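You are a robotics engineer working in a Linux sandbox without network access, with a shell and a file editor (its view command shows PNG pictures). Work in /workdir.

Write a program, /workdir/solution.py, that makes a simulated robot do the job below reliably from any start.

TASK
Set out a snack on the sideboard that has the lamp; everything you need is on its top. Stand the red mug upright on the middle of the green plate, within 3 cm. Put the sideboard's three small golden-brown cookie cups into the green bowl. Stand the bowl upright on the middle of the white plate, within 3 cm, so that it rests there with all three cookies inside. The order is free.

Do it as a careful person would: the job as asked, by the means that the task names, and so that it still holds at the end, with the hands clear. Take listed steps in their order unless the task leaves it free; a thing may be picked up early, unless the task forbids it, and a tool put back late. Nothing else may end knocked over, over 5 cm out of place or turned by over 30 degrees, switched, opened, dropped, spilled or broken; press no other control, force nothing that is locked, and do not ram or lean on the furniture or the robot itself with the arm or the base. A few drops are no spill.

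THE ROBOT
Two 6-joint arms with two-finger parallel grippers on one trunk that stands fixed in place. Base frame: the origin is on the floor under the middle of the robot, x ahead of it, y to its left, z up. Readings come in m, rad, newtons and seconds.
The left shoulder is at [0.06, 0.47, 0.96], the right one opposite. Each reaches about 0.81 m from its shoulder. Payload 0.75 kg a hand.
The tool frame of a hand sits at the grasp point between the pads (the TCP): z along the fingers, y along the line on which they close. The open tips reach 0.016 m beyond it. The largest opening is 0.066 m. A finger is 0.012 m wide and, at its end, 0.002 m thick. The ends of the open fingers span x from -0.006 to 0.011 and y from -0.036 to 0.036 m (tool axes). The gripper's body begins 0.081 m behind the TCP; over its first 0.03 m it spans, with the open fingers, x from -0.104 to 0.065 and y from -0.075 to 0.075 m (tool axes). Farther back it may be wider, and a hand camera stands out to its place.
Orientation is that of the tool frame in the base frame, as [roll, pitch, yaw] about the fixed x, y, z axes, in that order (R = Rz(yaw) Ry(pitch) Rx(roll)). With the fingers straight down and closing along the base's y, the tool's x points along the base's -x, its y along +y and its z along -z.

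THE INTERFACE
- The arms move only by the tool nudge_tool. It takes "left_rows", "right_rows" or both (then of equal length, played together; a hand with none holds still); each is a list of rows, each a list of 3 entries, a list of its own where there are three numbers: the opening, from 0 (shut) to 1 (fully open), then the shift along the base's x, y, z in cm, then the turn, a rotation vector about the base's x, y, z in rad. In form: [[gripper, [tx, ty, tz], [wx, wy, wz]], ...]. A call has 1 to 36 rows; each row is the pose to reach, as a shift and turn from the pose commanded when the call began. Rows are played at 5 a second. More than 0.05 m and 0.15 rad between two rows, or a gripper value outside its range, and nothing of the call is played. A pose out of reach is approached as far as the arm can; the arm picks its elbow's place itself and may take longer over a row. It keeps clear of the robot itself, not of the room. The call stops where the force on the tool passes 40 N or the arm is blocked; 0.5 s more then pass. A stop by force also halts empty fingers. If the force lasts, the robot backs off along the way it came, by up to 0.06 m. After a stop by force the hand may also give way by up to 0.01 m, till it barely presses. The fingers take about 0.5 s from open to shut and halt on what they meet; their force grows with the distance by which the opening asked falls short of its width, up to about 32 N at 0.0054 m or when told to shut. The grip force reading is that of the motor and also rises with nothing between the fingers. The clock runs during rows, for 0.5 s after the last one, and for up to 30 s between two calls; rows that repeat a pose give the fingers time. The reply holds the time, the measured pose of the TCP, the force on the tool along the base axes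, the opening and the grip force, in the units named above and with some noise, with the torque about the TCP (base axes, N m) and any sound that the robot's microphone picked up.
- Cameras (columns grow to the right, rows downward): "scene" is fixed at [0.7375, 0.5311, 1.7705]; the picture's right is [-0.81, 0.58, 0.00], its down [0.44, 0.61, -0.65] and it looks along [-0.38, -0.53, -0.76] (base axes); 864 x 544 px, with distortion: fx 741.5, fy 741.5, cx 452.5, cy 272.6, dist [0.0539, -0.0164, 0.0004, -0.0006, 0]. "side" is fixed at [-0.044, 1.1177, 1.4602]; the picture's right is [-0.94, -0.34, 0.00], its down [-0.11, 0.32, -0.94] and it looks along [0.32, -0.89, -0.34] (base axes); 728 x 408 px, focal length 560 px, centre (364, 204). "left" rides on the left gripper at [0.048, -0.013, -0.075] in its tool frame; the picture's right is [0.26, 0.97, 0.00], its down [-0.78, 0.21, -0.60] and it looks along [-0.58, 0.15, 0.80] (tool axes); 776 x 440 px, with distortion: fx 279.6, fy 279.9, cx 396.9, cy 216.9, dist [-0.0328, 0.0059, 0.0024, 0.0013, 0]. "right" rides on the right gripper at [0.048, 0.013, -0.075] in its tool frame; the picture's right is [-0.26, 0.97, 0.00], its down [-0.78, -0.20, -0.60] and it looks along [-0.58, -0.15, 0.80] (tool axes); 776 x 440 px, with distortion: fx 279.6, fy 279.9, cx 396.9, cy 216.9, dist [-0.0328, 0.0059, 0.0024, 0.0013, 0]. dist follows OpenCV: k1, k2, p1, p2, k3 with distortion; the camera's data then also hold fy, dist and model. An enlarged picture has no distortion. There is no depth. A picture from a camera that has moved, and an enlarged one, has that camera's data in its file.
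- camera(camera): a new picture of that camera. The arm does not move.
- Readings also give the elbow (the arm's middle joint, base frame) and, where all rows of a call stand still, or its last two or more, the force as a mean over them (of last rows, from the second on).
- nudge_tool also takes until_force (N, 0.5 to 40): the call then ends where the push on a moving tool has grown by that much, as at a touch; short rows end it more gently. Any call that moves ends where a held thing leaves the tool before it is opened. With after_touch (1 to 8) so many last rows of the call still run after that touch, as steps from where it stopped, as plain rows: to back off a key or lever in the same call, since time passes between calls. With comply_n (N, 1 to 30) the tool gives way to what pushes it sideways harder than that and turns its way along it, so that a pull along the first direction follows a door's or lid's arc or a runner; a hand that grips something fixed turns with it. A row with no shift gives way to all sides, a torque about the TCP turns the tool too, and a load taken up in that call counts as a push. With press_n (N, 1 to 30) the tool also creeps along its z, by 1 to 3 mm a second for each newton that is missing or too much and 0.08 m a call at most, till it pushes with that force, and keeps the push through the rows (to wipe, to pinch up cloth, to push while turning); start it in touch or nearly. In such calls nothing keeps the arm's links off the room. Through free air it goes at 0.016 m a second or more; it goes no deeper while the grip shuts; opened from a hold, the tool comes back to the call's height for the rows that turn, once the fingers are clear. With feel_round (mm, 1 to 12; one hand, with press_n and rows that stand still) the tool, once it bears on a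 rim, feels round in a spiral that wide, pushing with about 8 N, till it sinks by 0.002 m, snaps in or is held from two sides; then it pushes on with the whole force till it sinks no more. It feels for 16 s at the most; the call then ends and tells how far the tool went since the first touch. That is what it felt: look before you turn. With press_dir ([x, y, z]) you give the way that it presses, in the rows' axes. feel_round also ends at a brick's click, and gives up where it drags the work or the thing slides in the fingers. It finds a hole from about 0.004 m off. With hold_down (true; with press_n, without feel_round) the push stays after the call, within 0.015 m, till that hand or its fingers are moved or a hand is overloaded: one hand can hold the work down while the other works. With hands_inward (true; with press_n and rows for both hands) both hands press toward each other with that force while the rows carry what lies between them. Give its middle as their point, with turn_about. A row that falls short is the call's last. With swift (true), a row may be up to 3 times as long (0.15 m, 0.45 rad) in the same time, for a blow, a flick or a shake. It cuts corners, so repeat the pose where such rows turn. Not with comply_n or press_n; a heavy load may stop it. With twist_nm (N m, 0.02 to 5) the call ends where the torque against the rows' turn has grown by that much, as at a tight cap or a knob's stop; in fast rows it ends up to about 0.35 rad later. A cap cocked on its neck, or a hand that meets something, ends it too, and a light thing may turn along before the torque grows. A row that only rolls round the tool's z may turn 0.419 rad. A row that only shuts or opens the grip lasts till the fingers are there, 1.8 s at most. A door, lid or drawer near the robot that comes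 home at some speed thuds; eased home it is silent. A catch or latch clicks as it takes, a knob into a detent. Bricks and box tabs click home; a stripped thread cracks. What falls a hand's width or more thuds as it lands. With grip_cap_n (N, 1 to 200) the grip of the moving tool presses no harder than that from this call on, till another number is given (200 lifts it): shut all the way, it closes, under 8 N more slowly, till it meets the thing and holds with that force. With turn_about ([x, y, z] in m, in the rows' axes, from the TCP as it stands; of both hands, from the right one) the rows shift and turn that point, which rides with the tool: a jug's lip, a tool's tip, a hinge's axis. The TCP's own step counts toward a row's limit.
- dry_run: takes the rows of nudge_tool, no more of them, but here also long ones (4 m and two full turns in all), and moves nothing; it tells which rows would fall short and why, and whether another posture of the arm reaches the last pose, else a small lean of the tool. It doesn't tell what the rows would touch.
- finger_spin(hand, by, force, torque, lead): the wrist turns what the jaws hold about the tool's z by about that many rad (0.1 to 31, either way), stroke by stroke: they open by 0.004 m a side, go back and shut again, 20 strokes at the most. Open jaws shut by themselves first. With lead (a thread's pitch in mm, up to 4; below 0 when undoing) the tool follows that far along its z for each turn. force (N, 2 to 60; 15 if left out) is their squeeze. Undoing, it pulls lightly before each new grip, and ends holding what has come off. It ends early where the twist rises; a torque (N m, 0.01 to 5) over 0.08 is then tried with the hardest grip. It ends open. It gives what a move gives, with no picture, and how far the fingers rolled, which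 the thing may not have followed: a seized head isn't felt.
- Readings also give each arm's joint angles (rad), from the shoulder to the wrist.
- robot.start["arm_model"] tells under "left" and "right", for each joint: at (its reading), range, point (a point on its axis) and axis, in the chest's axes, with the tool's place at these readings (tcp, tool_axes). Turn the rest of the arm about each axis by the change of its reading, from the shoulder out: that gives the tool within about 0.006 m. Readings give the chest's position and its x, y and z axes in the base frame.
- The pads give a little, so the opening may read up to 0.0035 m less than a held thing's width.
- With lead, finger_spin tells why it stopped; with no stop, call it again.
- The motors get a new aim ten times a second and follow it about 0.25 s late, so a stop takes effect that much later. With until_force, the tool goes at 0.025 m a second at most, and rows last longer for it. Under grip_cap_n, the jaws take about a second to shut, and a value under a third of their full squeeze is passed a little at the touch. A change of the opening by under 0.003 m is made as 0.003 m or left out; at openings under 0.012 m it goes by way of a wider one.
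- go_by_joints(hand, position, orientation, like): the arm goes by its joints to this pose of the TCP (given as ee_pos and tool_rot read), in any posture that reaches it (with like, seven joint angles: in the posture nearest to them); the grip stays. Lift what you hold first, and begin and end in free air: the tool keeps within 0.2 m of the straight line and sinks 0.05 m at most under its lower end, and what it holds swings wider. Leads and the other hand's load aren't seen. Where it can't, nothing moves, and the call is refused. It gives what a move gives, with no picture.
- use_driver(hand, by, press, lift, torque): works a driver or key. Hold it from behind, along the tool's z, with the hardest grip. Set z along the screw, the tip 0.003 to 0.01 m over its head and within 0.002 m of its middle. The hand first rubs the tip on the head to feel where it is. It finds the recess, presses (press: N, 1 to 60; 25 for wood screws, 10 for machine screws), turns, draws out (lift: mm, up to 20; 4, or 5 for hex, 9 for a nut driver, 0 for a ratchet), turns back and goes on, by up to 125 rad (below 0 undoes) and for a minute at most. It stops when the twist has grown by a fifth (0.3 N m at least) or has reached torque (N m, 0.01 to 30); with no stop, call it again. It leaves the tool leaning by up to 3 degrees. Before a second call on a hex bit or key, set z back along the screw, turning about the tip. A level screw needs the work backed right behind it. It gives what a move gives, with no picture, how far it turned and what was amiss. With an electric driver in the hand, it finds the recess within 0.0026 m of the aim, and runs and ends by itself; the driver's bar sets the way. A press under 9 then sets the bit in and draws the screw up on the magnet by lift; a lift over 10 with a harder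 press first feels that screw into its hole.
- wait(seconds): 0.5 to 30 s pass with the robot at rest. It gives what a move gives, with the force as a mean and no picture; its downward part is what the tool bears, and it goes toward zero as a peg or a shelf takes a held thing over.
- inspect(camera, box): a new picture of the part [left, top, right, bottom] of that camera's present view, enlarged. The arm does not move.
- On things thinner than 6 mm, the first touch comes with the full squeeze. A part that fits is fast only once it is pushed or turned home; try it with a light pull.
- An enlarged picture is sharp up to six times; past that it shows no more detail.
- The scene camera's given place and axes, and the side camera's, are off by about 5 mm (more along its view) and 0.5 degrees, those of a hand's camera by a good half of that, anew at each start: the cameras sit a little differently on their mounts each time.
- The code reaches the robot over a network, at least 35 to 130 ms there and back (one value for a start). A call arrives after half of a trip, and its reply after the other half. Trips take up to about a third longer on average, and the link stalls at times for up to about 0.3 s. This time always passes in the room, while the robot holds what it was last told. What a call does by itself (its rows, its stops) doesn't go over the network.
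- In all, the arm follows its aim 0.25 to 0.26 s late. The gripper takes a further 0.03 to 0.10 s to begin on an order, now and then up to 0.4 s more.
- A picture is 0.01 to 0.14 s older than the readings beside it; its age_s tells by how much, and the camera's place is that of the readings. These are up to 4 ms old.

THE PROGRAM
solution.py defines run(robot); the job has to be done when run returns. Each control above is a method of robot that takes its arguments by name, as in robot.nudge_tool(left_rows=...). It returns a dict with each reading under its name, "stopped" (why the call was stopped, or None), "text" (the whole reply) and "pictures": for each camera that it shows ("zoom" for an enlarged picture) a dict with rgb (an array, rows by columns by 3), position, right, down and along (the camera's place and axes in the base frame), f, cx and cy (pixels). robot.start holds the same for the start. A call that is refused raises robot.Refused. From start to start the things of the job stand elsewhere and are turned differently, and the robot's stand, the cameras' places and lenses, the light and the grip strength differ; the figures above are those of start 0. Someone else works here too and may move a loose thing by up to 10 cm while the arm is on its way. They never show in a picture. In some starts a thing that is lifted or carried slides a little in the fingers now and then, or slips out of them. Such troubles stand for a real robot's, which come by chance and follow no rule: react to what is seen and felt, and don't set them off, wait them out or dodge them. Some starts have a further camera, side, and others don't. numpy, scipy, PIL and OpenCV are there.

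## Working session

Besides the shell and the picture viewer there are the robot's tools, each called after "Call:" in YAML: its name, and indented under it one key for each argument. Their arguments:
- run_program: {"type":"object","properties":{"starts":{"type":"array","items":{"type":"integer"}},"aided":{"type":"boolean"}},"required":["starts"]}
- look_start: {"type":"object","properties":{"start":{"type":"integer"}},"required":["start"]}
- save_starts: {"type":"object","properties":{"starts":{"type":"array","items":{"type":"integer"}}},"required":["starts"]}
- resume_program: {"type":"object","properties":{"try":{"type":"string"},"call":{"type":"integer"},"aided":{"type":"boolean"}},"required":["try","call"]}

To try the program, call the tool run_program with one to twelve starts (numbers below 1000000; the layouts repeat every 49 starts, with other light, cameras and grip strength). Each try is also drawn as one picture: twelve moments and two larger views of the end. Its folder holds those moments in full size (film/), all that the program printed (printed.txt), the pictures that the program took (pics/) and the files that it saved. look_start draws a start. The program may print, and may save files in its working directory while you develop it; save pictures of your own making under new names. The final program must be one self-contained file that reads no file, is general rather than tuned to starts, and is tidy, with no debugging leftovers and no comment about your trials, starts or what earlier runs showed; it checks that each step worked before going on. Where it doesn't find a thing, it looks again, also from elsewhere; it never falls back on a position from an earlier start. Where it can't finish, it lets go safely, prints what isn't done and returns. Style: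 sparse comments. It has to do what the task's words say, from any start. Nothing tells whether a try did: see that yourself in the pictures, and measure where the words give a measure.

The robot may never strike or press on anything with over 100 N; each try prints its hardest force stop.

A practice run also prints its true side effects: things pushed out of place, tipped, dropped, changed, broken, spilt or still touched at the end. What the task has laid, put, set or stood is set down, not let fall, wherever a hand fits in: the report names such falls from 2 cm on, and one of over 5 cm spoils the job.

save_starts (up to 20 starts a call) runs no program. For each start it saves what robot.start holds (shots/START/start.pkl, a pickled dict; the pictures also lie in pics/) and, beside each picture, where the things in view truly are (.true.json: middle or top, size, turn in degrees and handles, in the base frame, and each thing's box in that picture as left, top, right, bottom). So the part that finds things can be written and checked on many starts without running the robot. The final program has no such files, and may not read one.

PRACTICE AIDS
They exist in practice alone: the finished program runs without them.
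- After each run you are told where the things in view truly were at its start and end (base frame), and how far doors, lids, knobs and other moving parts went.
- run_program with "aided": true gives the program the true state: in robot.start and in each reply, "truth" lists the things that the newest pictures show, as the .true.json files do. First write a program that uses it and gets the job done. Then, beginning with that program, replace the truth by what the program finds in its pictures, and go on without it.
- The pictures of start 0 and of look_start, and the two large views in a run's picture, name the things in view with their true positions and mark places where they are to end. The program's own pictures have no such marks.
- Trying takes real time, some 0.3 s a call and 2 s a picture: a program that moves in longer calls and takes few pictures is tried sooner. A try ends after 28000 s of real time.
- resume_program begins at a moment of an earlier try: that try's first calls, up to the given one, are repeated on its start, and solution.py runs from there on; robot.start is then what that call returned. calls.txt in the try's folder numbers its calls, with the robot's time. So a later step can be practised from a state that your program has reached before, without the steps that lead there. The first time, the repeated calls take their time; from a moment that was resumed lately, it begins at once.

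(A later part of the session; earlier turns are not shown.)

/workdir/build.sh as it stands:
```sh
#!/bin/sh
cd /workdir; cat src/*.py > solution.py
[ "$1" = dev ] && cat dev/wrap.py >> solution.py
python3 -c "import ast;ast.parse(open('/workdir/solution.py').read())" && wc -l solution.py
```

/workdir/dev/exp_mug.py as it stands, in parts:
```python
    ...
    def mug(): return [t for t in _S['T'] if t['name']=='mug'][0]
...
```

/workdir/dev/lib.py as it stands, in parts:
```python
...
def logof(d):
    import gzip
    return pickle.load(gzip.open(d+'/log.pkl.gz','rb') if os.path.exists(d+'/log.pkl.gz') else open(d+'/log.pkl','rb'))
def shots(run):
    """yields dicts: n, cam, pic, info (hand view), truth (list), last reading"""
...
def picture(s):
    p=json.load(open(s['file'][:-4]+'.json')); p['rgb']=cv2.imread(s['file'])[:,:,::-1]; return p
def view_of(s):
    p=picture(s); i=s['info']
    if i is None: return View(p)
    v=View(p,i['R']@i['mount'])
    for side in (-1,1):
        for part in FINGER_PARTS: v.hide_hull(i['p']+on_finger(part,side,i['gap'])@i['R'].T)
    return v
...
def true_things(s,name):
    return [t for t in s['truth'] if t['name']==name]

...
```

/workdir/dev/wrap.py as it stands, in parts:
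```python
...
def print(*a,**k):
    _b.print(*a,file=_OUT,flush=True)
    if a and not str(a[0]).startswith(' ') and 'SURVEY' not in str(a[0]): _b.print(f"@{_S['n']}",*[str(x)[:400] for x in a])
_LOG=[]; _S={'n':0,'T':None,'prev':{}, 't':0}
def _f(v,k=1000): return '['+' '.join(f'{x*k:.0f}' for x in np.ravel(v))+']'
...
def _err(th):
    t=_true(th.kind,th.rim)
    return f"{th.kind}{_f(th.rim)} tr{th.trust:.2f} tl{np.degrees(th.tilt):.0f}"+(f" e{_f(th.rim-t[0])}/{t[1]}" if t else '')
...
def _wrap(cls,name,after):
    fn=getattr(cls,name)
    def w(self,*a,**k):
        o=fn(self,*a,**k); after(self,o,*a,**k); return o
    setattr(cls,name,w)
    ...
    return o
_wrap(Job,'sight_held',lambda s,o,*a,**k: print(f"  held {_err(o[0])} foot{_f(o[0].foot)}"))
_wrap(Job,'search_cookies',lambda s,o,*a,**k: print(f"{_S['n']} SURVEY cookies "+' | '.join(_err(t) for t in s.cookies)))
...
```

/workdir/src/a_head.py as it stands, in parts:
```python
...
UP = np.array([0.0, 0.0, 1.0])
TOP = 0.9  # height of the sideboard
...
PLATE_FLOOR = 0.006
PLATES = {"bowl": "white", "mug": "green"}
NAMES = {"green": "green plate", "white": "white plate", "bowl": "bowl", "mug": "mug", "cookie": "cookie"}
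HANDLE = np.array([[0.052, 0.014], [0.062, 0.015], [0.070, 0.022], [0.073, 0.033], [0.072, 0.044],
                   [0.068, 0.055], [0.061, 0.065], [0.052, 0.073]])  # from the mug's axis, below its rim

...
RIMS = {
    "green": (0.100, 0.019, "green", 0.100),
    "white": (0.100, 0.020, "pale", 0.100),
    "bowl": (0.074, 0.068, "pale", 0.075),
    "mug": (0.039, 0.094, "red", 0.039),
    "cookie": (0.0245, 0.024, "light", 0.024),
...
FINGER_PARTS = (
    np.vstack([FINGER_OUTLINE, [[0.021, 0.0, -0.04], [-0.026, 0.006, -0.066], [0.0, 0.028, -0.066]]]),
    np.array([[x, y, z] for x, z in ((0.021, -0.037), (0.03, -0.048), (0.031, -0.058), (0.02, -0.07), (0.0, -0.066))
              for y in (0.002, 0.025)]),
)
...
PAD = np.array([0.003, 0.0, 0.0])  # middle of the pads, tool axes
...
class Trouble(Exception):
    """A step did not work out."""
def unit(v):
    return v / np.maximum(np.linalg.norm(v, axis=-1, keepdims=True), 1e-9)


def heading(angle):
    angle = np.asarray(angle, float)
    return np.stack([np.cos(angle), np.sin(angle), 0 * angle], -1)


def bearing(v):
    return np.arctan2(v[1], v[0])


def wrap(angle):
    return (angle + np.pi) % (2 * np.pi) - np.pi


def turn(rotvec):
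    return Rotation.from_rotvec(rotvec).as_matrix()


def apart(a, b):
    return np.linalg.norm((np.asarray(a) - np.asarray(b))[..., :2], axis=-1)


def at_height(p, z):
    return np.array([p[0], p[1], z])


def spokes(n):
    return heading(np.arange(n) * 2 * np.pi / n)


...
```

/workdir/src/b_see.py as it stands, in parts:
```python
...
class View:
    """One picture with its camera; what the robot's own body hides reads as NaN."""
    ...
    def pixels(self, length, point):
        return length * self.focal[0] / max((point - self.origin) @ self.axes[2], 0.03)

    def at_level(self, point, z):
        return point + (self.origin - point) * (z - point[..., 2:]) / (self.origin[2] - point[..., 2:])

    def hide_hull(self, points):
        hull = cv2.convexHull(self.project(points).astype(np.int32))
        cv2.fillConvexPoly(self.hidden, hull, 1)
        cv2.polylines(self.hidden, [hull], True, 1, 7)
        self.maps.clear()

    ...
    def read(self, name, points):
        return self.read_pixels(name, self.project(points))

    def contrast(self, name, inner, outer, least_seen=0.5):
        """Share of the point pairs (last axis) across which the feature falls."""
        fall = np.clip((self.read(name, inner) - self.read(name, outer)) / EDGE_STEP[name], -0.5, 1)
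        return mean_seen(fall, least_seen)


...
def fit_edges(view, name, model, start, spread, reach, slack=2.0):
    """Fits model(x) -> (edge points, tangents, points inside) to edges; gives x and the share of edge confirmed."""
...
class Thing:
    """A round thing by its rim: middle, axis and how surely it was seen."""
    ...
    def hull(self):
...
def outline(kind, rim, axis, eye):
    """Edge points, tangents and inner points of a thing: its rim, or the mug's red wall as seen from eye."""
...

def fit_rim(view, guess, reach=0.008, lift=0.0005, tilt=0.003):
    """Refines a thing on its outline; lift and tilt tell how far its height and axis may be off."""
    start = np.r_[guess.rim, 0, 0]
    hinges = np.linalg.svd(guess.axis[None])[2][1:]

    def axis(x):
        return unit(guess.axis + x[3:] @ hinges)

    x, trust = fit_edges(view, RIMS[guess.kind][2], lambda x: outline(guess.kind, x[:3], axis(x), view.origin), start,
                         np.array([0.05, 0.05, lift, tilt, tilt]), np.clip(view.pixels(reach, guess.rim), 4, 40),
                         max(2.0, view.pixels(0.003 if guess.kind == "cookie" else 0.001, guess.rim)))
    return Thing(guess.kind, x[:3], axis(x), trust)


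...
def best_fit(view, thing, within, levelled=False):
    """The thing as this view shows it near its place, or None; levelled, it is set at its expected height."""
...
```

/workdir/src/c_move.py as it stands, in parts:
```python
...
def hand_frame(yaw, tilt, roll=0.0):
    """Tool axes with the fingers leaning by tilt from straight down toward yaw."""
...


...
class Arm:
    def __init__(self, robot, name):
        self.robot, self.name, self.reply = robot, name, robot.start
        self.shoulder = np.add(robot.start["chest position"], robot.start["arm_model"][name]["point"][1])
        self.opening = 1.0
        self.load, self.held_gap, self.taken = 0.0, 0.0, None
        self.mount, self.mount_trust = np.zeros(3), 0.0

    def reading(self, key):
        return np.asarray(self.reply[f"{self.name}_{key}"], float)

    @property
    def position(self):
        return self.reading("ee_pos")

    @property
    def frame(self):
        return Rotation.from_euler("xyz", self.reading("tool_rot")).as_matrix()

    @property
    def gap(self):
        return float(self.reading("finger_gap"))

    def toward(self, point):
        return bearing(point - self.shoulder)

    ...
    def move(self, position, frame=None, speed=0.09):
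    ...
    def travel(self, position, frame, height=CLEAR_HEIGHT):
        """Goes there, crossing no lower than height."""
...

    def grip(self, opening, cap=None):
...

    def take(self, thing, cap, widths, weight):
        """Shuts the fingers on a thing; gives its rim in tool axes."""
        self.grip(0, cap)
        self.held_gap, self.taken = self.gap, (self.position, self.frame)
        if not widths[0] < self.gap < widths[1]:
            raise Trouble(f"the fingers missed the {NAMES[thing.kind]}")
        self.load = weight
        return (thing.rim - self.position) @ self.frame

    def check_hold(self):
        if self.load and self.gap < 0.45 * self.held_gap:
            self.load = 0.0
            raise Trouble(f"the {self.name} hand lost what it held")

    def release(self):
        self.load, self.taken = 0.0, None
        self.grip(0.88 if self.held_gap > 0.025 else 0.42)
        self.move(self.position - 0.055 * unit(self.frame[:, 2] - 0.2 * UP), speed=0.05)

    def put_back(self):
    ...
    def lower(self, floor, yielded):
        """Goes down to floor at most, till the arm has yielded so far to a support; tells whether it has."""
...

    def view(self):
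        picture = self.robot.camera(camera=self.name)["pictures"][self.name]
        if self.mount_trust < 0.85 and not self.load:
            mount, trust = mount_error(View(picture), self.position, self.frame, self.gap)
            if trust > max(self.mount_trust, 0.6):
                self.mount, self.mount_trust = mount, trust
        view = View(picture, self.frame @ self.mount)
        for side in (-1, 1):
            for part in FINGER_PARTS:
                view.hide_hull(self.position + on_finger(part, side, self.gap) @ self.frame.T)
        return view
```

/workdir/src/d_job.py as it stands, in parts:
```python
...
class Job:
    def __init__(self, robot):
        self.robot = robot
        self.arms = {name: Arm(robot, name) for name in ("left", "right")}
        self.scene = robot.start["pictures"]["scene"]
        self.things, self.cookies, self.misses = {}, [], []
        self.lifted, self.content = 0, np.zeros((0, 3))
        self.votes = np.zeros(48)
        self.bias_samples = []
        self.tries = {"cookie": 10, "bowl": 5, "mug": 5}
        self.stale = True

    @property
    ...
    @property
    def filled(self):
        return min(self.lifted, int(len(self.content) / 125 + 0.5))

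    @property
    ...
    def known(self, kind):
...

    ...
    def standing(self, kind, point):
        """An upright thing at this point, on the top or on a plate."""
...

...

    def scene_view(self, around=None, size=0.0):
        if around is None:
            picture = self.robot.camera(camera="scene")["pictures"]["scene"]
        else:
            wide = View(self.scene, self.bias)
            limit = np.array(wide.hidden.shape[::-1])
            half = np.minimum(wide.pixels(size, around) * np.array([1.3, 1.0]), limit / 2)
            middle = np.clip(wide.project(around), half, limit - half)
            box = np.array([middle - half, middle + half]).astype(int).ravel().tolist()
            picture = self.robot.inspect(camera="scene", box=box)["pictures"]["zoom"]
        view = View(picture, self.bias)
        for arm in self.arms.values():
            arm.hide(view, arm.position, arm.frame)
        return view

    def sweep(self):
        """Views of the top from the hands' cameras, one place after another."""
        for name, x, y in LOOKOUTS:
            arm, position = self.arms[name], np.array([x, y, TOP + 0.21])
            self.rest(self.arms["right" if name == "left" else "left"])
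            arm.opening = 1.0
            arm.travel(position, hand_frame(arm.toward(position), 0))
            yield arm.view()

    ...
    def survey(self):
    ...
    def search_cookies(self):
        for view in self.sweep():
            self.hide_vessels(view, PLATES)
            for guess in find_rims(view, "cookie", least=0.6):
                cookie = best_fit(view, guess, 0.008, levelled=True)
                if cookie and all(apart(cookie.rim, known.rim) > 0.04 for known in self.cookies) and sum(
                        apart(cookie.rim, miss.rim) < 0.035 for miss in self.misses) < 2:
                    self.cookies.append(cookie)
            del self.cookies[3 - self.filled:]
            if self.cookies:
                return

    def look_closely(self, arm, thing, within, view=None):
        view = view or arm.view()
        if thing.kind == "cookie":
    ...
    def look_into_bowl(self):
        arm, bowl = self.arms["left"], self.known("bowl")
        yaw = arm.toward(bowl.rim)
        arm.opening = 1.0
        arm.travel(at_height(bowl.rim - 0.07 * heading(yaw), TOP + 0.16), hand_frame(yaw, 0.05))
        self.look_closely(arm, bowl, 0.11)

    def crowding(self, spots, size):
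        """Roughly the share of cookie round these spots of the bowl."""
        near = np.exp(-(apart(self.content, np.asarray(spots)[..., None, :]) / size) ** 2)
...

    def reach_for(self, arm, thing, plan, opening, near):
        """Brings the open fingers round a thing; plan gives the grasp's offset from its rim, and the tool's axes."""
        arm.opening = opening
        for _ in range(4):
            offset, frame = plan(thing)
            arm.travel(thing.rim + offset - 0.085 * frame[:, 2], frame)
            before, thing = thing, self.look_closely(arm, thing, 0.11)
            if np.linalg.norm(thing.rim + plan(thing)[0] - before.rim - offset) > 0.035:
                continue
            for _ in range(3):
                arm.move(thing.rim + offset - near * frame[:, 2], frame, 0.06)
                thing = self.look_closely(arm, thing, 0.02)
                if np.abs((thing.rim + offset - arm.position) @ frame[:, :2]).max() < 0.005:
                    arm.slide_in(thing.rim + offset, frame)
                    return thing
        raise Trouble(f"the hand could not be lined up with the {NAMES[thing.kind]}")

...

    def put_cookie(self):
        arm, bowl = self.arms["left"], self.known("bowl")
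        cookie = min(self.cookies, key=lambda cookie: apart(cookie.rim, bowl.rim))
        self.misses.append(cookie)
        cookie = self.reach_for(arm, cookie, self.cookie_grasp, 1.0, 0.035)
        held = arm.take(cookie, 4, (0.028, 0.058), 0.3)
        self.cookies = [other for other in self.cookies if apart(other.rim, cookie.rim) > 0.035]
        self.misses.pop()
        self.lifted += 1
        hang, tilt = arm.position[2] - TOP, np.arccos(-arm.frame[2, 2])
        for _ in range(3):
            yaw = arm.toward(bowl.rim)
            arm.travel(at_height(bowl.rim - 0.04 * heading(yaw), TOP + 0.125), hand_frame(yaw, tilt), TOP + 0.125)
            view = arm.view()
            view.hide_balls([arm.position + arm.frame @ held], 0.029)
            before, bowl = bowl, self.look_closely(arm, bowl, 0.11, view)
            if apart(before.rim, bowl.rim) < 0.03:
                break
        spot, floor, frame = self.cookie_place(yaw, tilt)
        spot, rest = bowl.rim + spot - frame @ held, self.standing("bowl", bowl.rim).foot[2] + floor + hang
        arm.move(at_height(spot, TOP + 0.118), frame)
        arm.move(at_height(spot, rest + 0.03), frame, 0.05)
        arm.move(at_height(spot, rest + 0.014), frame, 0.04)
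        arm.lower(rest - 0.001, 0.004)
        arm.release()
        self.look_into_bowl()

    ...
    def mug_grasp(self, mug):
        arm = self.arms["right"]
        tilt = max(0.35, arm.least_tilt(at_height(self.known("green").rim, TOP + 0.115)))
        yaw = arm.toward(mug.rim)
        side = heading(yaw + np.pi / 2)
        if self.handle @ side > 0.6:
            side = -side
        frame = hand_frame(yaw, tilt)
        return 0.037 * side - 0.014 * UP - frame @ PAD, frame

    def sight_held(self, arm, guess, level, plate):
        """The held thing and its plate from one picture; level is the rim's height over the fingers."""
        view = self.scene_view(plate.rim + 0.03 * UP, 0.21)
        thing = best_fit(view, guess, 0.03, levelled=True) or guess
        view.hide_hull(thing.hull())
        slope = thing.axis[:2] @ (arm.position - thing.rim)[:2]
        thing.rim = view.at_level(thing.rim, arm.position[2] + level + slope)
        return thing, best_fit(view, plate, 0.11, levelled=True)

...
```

```bash
cd /workdir && python3 - <<'E'
p='src/a_head.py'; s=open(p).read()
s=s.replace('''PLATES = {"bowl": "white", "mug": "green"}
''','''PLATES = {"bowl": "white", "mug": "green"}
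GOALS = {"cookies": "the three cookies in the bowl", "bowl": "the bowl on the middle of the white plate",
         "mug": "the mug on the middle of the green plate"}
''')
open(p,'w').write(s)

p='src/b_see.py'; s=open(p).read()
s=s.replace('''    @property
    def foot(self):''','''    @property
    def bottom(self):
        return self.foot[2] - 0.035 * np.sin(self.tilt)

    @property
    def foot(self):''')
s=s.replace('''def fit_rim(view, guess, reach=0.008, lift=0.0005, tilt=0.003):
    """Refines a thing on its outline; lift and tilt tell how far its height and axis may be off."""
    start = np.r_[guess.rim, 0, 0]
    hinges = np.linalg.svd(guess.axis[None])[2][1:]

    def axis(x):
        return unit(guess.axis + x[3:] @ hinges)

    x, trust = fit_edges(view, RIMS[guess.kind][2], lambda x: outline(guess.kind, x[:3], axis(x), view.origin), start,
                         np.array([0.05, 0.05, lift, tilt, tilt]), np.clip(view.pixels(reach, guess.rim), 4, 40),
                         max(2.0, view.pixels(0.003 if guess.kind == "cookie" else 0.001, guess.rim)))
    return Thing(guess.kind, x[:3], axis(x), trust)
''','''def close_outline(kind, rim, axis, eye):
    """The mug's outline from close by, with most of its white opening."""
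    ahead = unit(np.cross(axis, np.cross(eye - rim, axis)))
    aside = np.cross(axis, ahead)
    ring = heading(np.linspace(-2.2, 2.2, 90))[:, :2]
    out = ring @ [ahead, aside]
    lip = rim + 0.038 * out, ring @ [aside, -ahead], rim + 0.043 * out
    return [np.vstack([wall[16:], part]) for wall, part in zip(outline(kind, rim, axis, eye), lip)]


def fit_rim(view, guess, reach, lift, tilt, shape=outline):
    """Refines a thing on its outline; lift and tilt tell how far its height and axis may be off."""
    start = np.r_[guess.rim, 0, 0]
    hinges = np.linalg.svd(guess.axis[None])[2][1:]

    def axis(x):
        return unit(guess.axis + x[3:] @ hinges)

    x, trust = fit_edges(view, RIMS[guess.kind][2], lambda x: shape(guess.kind, x[:3], axis(x), view.origin), start,
                         np.array([0.05, 0.05, lift, tilt, tilt]), np.clip(view.pixels(reach, guess.rim), 4, 40),
                         max(2.0, view.pixels(0.003 if guess.kind == "cookie" else 0.001, guess.rim)))
    return Thing(guess.kind, x[:3], axis(x), trust)


def find_held(view, mug, pinch):
    """The mug in the fingers, where it may have slid down and swung about the pinch."""
    inward = unit(np.cross(mug.axis, np.cross(mug.rim - pinch, mug.axis)))
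    angles = itertools.product(np.linspace(-0.06, 0.42, 9), np.linspace(-0.24, 0.24, 9), np.linspace(-0.32, 0.32, 9))
    swings = turn(np.array(list(angles)) @ [np.cross(mug.axis, inward), inward, mug.axis])
    guesses = []
    for slide in np.arange(-0.004, 0.045, 0.004):
        rim = mug.rim - slide * mug.axis
        points, _, inside = close_outline("mug", rim, mug.axis, view.origin)
        pairs = (pinch + (points + way * (inside - points) - pinch) @ swings.transpose(0, 2, 1) for way in (0.5, -0.5))
        score = view.contrast("red", *pairs, 0.8)
        swing = swings[np.argmax(score)]
        guesses.append(Thing("mug", pinch + swing @ (rim - pinch), swing @ mug.axis, score.max()))
    guesses.sort(key=lambda guess: -guess.trust)
    fits = [fit_rim(view, guess, 0.004, 0.006, 0.08, close_outline) for guess in guesses[:3]]
    return max(fits, key=lambda fit: fit.trust)
''')
open(p,'w').write(s)

p='src/c_move.py'; s=open(p).read()
s=s.replace("self.load, self.held_gap, self.taken = 0.0, 0.0, None","self.load, self.held_gap, self.least_gap, self.taken = 0.0, 0.0, 0.0, None")
s=s.replace("self.held_gap, self.taken = self.gap, (self.position, self.frame)","self.held_gap, self.least_gap, self.taken = self.gap, 0.7 * widths[0], (self.position, self.frame)")
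s=s.replace("self.gap < 0.45 * self.held_gap","self.gap < self.least_gap")
s=s.replace("self.move(self.position - 0.055 * unit","self.move(self.position - 0.06 * unit")
s=s.replace("    def view(self):\n","    def view(self, fingers=FINGER_PARTS):\n").replace("            for part in FINGER_PARTS:\n","            for part in fingers:\n")
open(p,'w').write(s)

p='src/d_job.py'; s=open(p).read()
a=s.index('    def sight_held(')
s=s[:a]+'''    def check_carried(self, arm, gripped):
        """The vessel as it hangs in the fingers; one that has slid far is to be set down where it is."""
        if gripped.kind == "mug":
            thing = find_held(arm.view(fingers=()), gripped, arm.position)
            slid = thing.trust < 0.45 or thing.tilt > 0.28 or (gripped.middle - thing.middle)[2] > 0.016
        else:
            thing, slid = gripped, abs(arm.gap - arm.held_gap) > 0.0015
        if slid:
            arm.taken = at_height(arm.position, arm.taken[0][2]), arm.frame
            raise Trouble(f"the {thing.kind} slid in the fingers")
        return thing

    def sight_held(self, arm, guess, plate):
        """The foot of the held vessel and its plate, from one picture where that can be."""
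        view = self.scene_view(plate.rim + 0.03 * UP, 0.21)
        thing = best_fit(view, guess, 0.03, levelled=True) or guess
        view.hide_hull(thing.hull())
        slope = (thing.axis - guess.axis)[:2] @ (arm.position - thing.rim)[:2]
        foot = view.at_level(thing.rim, guess.rim[2] + slope) + thing.foot - thing.rim
        if guess.kind == "mug":
            foot = (foot + guess.foot) / 2 if apart(foot, guess.foot) < 0.02 else guess.foot
        seen = best_fit(view, plate, 0.11, levelled=True)
        if not seen:
            view = arm.view()
            view.hide_hull(guess.hull())
            seen = best_fit(view, plate, 0.11, levelled=True)
        if not seen:
            raise Trouble(f"the {NAMES[plate.kind]} is not where it was")
        return foot, seen

    def stand_on_plate(self, arm, kind, plan):
        plate = self.known(PLATES[kind])
        self.votes[:] *= kind != "mug"
        thing = self.reach_for(arm, self.known(kind), plan, 0.44)
        held, axis = arm.take(thing, 200, (0.003, 0.02), 3.0), UP @ arm.frame

        def carried():
            return self.check_carried(arm, Thing(kind, arm.position + arm.frame @ held, arm.frame @ axis))

        rest = arm.position[2] + TOP + PLATE_FLOOR - self.standing(kind, thing.rim).foot[2]
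        spin = turn((arm.toward(plate.rim) - bearing(arm.frame[:, 2])) * UP)
        frame, handle = spin @ arm.frame, spin @ self.handle * (kind == "mug")
        arm.move(at_height(arm.position, rest + 0.03))
        thing = carried()
        height = np.clip(arm.position[2] + TOP + 0.038 - thing.bottom, rest + 0.033, rest + 0.055)
        for _ in range(3):
            arm.travel(at_height(plate.rim - frame @ held, height), frame, height)
            before, (foot, plate) = plate, self.sight_held(arm, carried(), plate)
            if apart(before.rim, plate.rim) < 0.04:
                break
        target = arm.position + plate.rim - foot - 0.008 * handle
        arm.move(at_height(target, height - 0.013), frame, 0.04)
        arm.move(at_height(target, rest + 0.008), frame, 0.04)
        arm.lower(rest - 0.01, 0.008)
        self.things.update({kind: self.standing(kind, plate.rim), plate.kind: plate})
        if kind == "mug":
            self.votes = spokes(48) @ handle
        arm.release()

    # ------------------------------------------------------------ the plan

    def done(self, goal):
        if goal == "cookies":
            return self.filled == 3
        if goal not in self.things or PLATES[goal] not in self.things:
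            return False
        thing, plate = self.things[goal], self.things[PLATES[goal]]
        bulk = thing.middle + 0.019 * self.handle * (goal == "mug")
        return apart(thing.middle, plate.rim) < 0.022 and apart(bulk, plate.rim) < 0.025 and thing.tilt < 0.15

    def take_stock(self):
        for arm in self.arms.values():
            arm.put_back()
        if self.stale:
            self.survey()
        if self.uncounted:
            self.look_into_bowl()

    def advance(self, goal):
        """Takes one step toward a goal; False where there is none to take."""
        if goal == "bowl":
            self.stand_on_plate(self.hand("left"), "bowl", self.bowl_grasp)
            self.look_into_bowl()
        elif goal == "mug":
            self.stand_on_plate(self.hand("right"), "mug", self.mug_grasp)
        elif self.cookies or self.search_cookies():
            self.put_cookie(self.hand("left"))
        else:
            self.placed, self.stale = max(self.placed, self.counted), True
            return False
        self.stale = goal != "cookies" or self.done(goal)
        return True

    def pursue(self, goal):
        for _ in range(7 if goal == "cookies" else 4):
            try:
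                self.take_stock()
                if self.done(goal) or not self.advance(goal):
                    return
            except self.setbacks as trouble:
                print(f"Looking again: {trouble}.")
                self.cookies, self.stale, self.uncounted = [], True, goal != "mug"

    def finish(self):
        for arm in self.arms.values():
            try:
                arm.put_back()
                self.rest(arm)
                if self.stale and arm.name == "right":
                    self.survey()
            except self.setbacks:
                arm.grip(max(arm.opening, 0.88 if arm.held_gap > 0.025 else 0.42))
        for goal, wording in GOALS.items():
            if not self.done(goal):
                print(f"Not done: {wording}.")


def run(robot):
    job = Job(robot)
    for goal in 2 * list(GOALS):
        job.pursue(goal)
    job.finish()
'''
s=s.replace('''        self.lifted, self.content = 0, np.zeros((0, 3))
''','''        self.placed, self.content = 0, np.zeros((0, 3))
''').replace('''        self.tries = {"cookie": 10, "bowl": 5, "mug": 5}
        self.stale = True
''','''        self.stale, self.uncounted = True, False
        self.setbacks = (Trouble, robot.Refused, ValueError)
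''').replace('''    def filled(self):
        return min(self.lifted, int(len(self.content) / 125 + 0.5))
''','''    def counted(self):
        return min(3, int(len(self.content) / 125 + 0.5))

    @property
    def filled(self):
        return min(self.placed, self.counted)
''')
s=s.replace('''    def scene_view(self, around''','''    def hand(self, name):
        """That arm, with the other one out of its way."""
        self.rest(self.arms["right" if name == "left" else "left"])
        return self.arms[name]

    def scene_view(self, around''')
s=s.replace('''            arm, position = self.arms[name], np.array([x, y, TOP + 0.21])
            self.rest(self.arms["right" if name == "left" else "left"])
''','''            arm, position = self.hand(name), np.array([x, y, TOP + 0.21])
''')
s=s.replace('''            if self.cookies:
                return

    def look_closely''','''            if self.cookies:
                return True
        return False

    def look_closely''')
s=s.replace('''        arm, bowl = self.arms["left"], self.known("bowl")
        yaw = arm.toward(bowl.rim)
        arm.opening = 1.0''','''        arm, bowl = self.hand("left"), self.known("bowl")
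        yaw = arm.toward(bowl.rim)
        arm.opening = 1.0''').replace('''        self.look_closely(arm, bowl, 0.11)

    def crowding''','''        self.look_closely(arm, bowl, 0.11)
        self.uncounted = False

    def crowding''')
s=s.replace("def reach_for(self, arm, thing, plan, opening, near):","def reach_for(self, arm, thing, plan, opening):")
s=s.replace('''            for _ in range(3):
                arm.move(thing.rim + offset - near''','''            near = 0.035 if thing.kind == "cookie" else 0.027 - offset[2]
            for _ in range(3):
                arm.move(thing.rim + offset - near''')
s=s.replace('''    def put_cookie(self):
        arm, bowl = self.arms["left"], self.known("bowl")
''','''    def put_cookie(self, arm):
        bowl = self.known("bowl")
''').replace("self.cookie_grasp, 1.0, 0.035)","self.cookie_grasp, 1.0)").replace('''        self.lifted += 1
''','').replace('''        arm.lower(rest - 0.001, 0.004)
''','''        arm.lower(rest - 0.001, 0.004)
        self.placed += 1
''')
s=s.replace('''        frame = hand_frame(yaw, tilt)
        return 0.037 * side - 0.014 * UP - frame @ PAD, frame''','''        # The more the hand leans, the sooner the fingers' bulk meets the rim.
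        frame, deeper = hand_frame(yaw, tilt), np.interp(tilt, [0.35, 0.5], [0.01, 0.0])
        return 0.037 * side + 0.4 * deeper * heading(yaw) - (0.014 + deeper) * UP - frame @ PAD, frame''')
open(p,'w').write(s)

p='dev/wrap.py'; s=open(p).read()
s=s.replace('''_wrap(Job,'sight_held',lambda s,o,*a,**k: print(f"  held {_err(o[0])} foot{_f(o[0].foot)}"))''',
'''_wrap(Job,'sight_held',lambda s,o,arm,g,*a,**k: print(f"  held guess foot{_f(g.foot)} used foot{_f(o[0])} plate{_f(o[1].rim)}"))
_fh=find_held
def find_held(view,mug,pinch):
    o=_fh(view,mug,pinch); print(f"  {_S['n']} tracked {_err(o)} drop {(mug.middle-o.middle)[2]*1000:.0f} bottom {(o.bottom-TOP)*1000:.0f}"); return o
_tk=Arm.take
def _tk2(self,thing,*a):
    o=_tk(self,thing,*a); _LOG.append((_S['n'],'took',{},dict(kind=thing.kind,rim=thing.rim.copy(),p=self.position,R=self.frame))); return o
Arm.take=_tk2''')
open(p,'w').write(s)
E
cd dev && cat > t18.py <<'E'
from lib import *
from multiprocessing import Pool
def job(d):
    L=logof(d); took=[(e[0],e[3]) for e in L if e[1]=='took']; R=[]
    for s in shots(d):
        i=s['info']
        if not(i and i['load']>1): continue
        n0,tk=[t for t in took if t[0]<s['n']][-1]; kind=tk['kind']; t=true_things(s,'mug' if kind=='mug' else 'cereal bowl')[0]
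        if s['n']==n0+1: held=(tk['rim']-i['p'])@i['R']; ax=UP@i['R']; dz0=i['p'][2]-t['centre'][2]; continue
        v=View(picture(s),i['R']@i['mount']); g=Thing(kind,i['p']+i['R']@held,i['R']@ax); r=dict(run=s['run'],n=s['n'],kind=kind)
        if kind=='mug':
            f=find_held(v,g,i['p']); r.update(trust=f.trust,e=(g.middle-f.middle)[2]-(i['p'][2]-t['centre'][2]-dz0),et=np.degrees(f.tilt)-t['tilt']); g=f
        P=[np.array(p['centre']) for p in true_things(s,'side plate') if apart(p['centre'],g.rim)<0.05]
        if P:
            v=view_of(s); v.hide_hull(g.hull()); pl=Thing(PLATES[kind],at_height(P[0],0.9195)); o=best_fit(v,pl,0.11,True)
            print(s['run'],s['n'],kind,'plate',None if o is None else ((o.rim-pl.rim)*1000,round(o.trust,2)))
        R.append(r)
    return R
if __name__=='__main__':
    D=sorted(d for r in sys.argv[1:] for d in glob.glob(f'/workdir/runs/{r}*'))
    R=[r for r in sum(Pool(2).map(job,D),[]) if r['kind']=='mug']; P=[0,2,10,50,90,98,100]
    print(len(R),'drop err',np.percentile([r['e']*1000 for r in R],P),'tilt err',np.percentile([r['et'] for r in R],P),'trust',np.percentile([100*r['trust'] for r in R],P))
E
time python3 t18.py 011 012
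```

```text
66 drop err [-7.4 -4.9 -3.2  0.8  3.6  6.7  7.6] tilt err [-2.6 -2.4 -2.2 -0.2  1.5  2.6  4.1] trust [59.  59.9 71.9 83.3 91.4 92.9 93.8]
real	0m39.477s
user	1m15.458s
sys	0m0.685s
```

```bash
cd /workdir/dev && sed -i 's/round(o.trust,2)))$/round(o.trust,2)),flush=True)/' t18.py && python3 t18.py 011; cd .. && ./build.sh dev
```

```text
011_start22 147 bowl plate None
011_start23 155 bowl plate None
011_start22 227 mug plate (array([ 0.5, -0.6,  0. ]), 0.94)
011_start24 146 bowl plate None
011_start23 240 mug plate (array([4.9, 5.5, 0. ]), 0.97)
011_start25 157 bowl plate None
011_start24 226 mug plate (array([-4.3,  0.1,  0. ]), 0.97)
011_start25 236 mug plate (array([4.2, 3.6, 0. ]), 0.97)
011_start26 178 bowl plate None
011_start24 260 mug plate (array([-4.1,  0.1,  0. ]), 1.0)
011_start27 147 bowl plate (array([-1.5,  2.5,  0. ]), 0.56)
011_start24 294 mug plate (array([-4.4, -0.2,  0. ]), 1.0)
22 drop err [-7.4 -5.9 -3.9  0.4  3.6  6.   6.9] tilt err [-2.6 -2.5 -2.2  0.2  1.5  2.4  3. ] trust [59.  61.6 66.  79.1 88.4 90.3 91.5]
1154 solution.py
```

```bash
cd /workdir && python3 - <<'E'
p='src/d_job.py'; s=open(p).read()
s=s.replace('''            seen = best_fit(view, plate, 0.11, levelled=True)
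        if not seen:
            raise Trouble(f"the {NAMES[plate.kind]} is not where it was")
        return foot, seen
''','''            seen = best_fit(view, plate, 0.11, levelled=True)
            seen = seen if seen and seen.trust > 0.8 else None
        # A plate that the last survey found again after such a miss is only hidden by the arm.
        if not seen and plate.kind not in self.obscured:
            self.obscured.add(plate.kind)
            raise Trouble(f"the {NAMES[plate.kind]} is not to be seen")
        return foot, seen or plate
''').replace('''        self.bias_samples = []
''','''        self.bias_samples, self.obscured = [], set()
''')
open(p,'w').write(s)
E
./build.sh dev
```

```text
1157 solution.py
```

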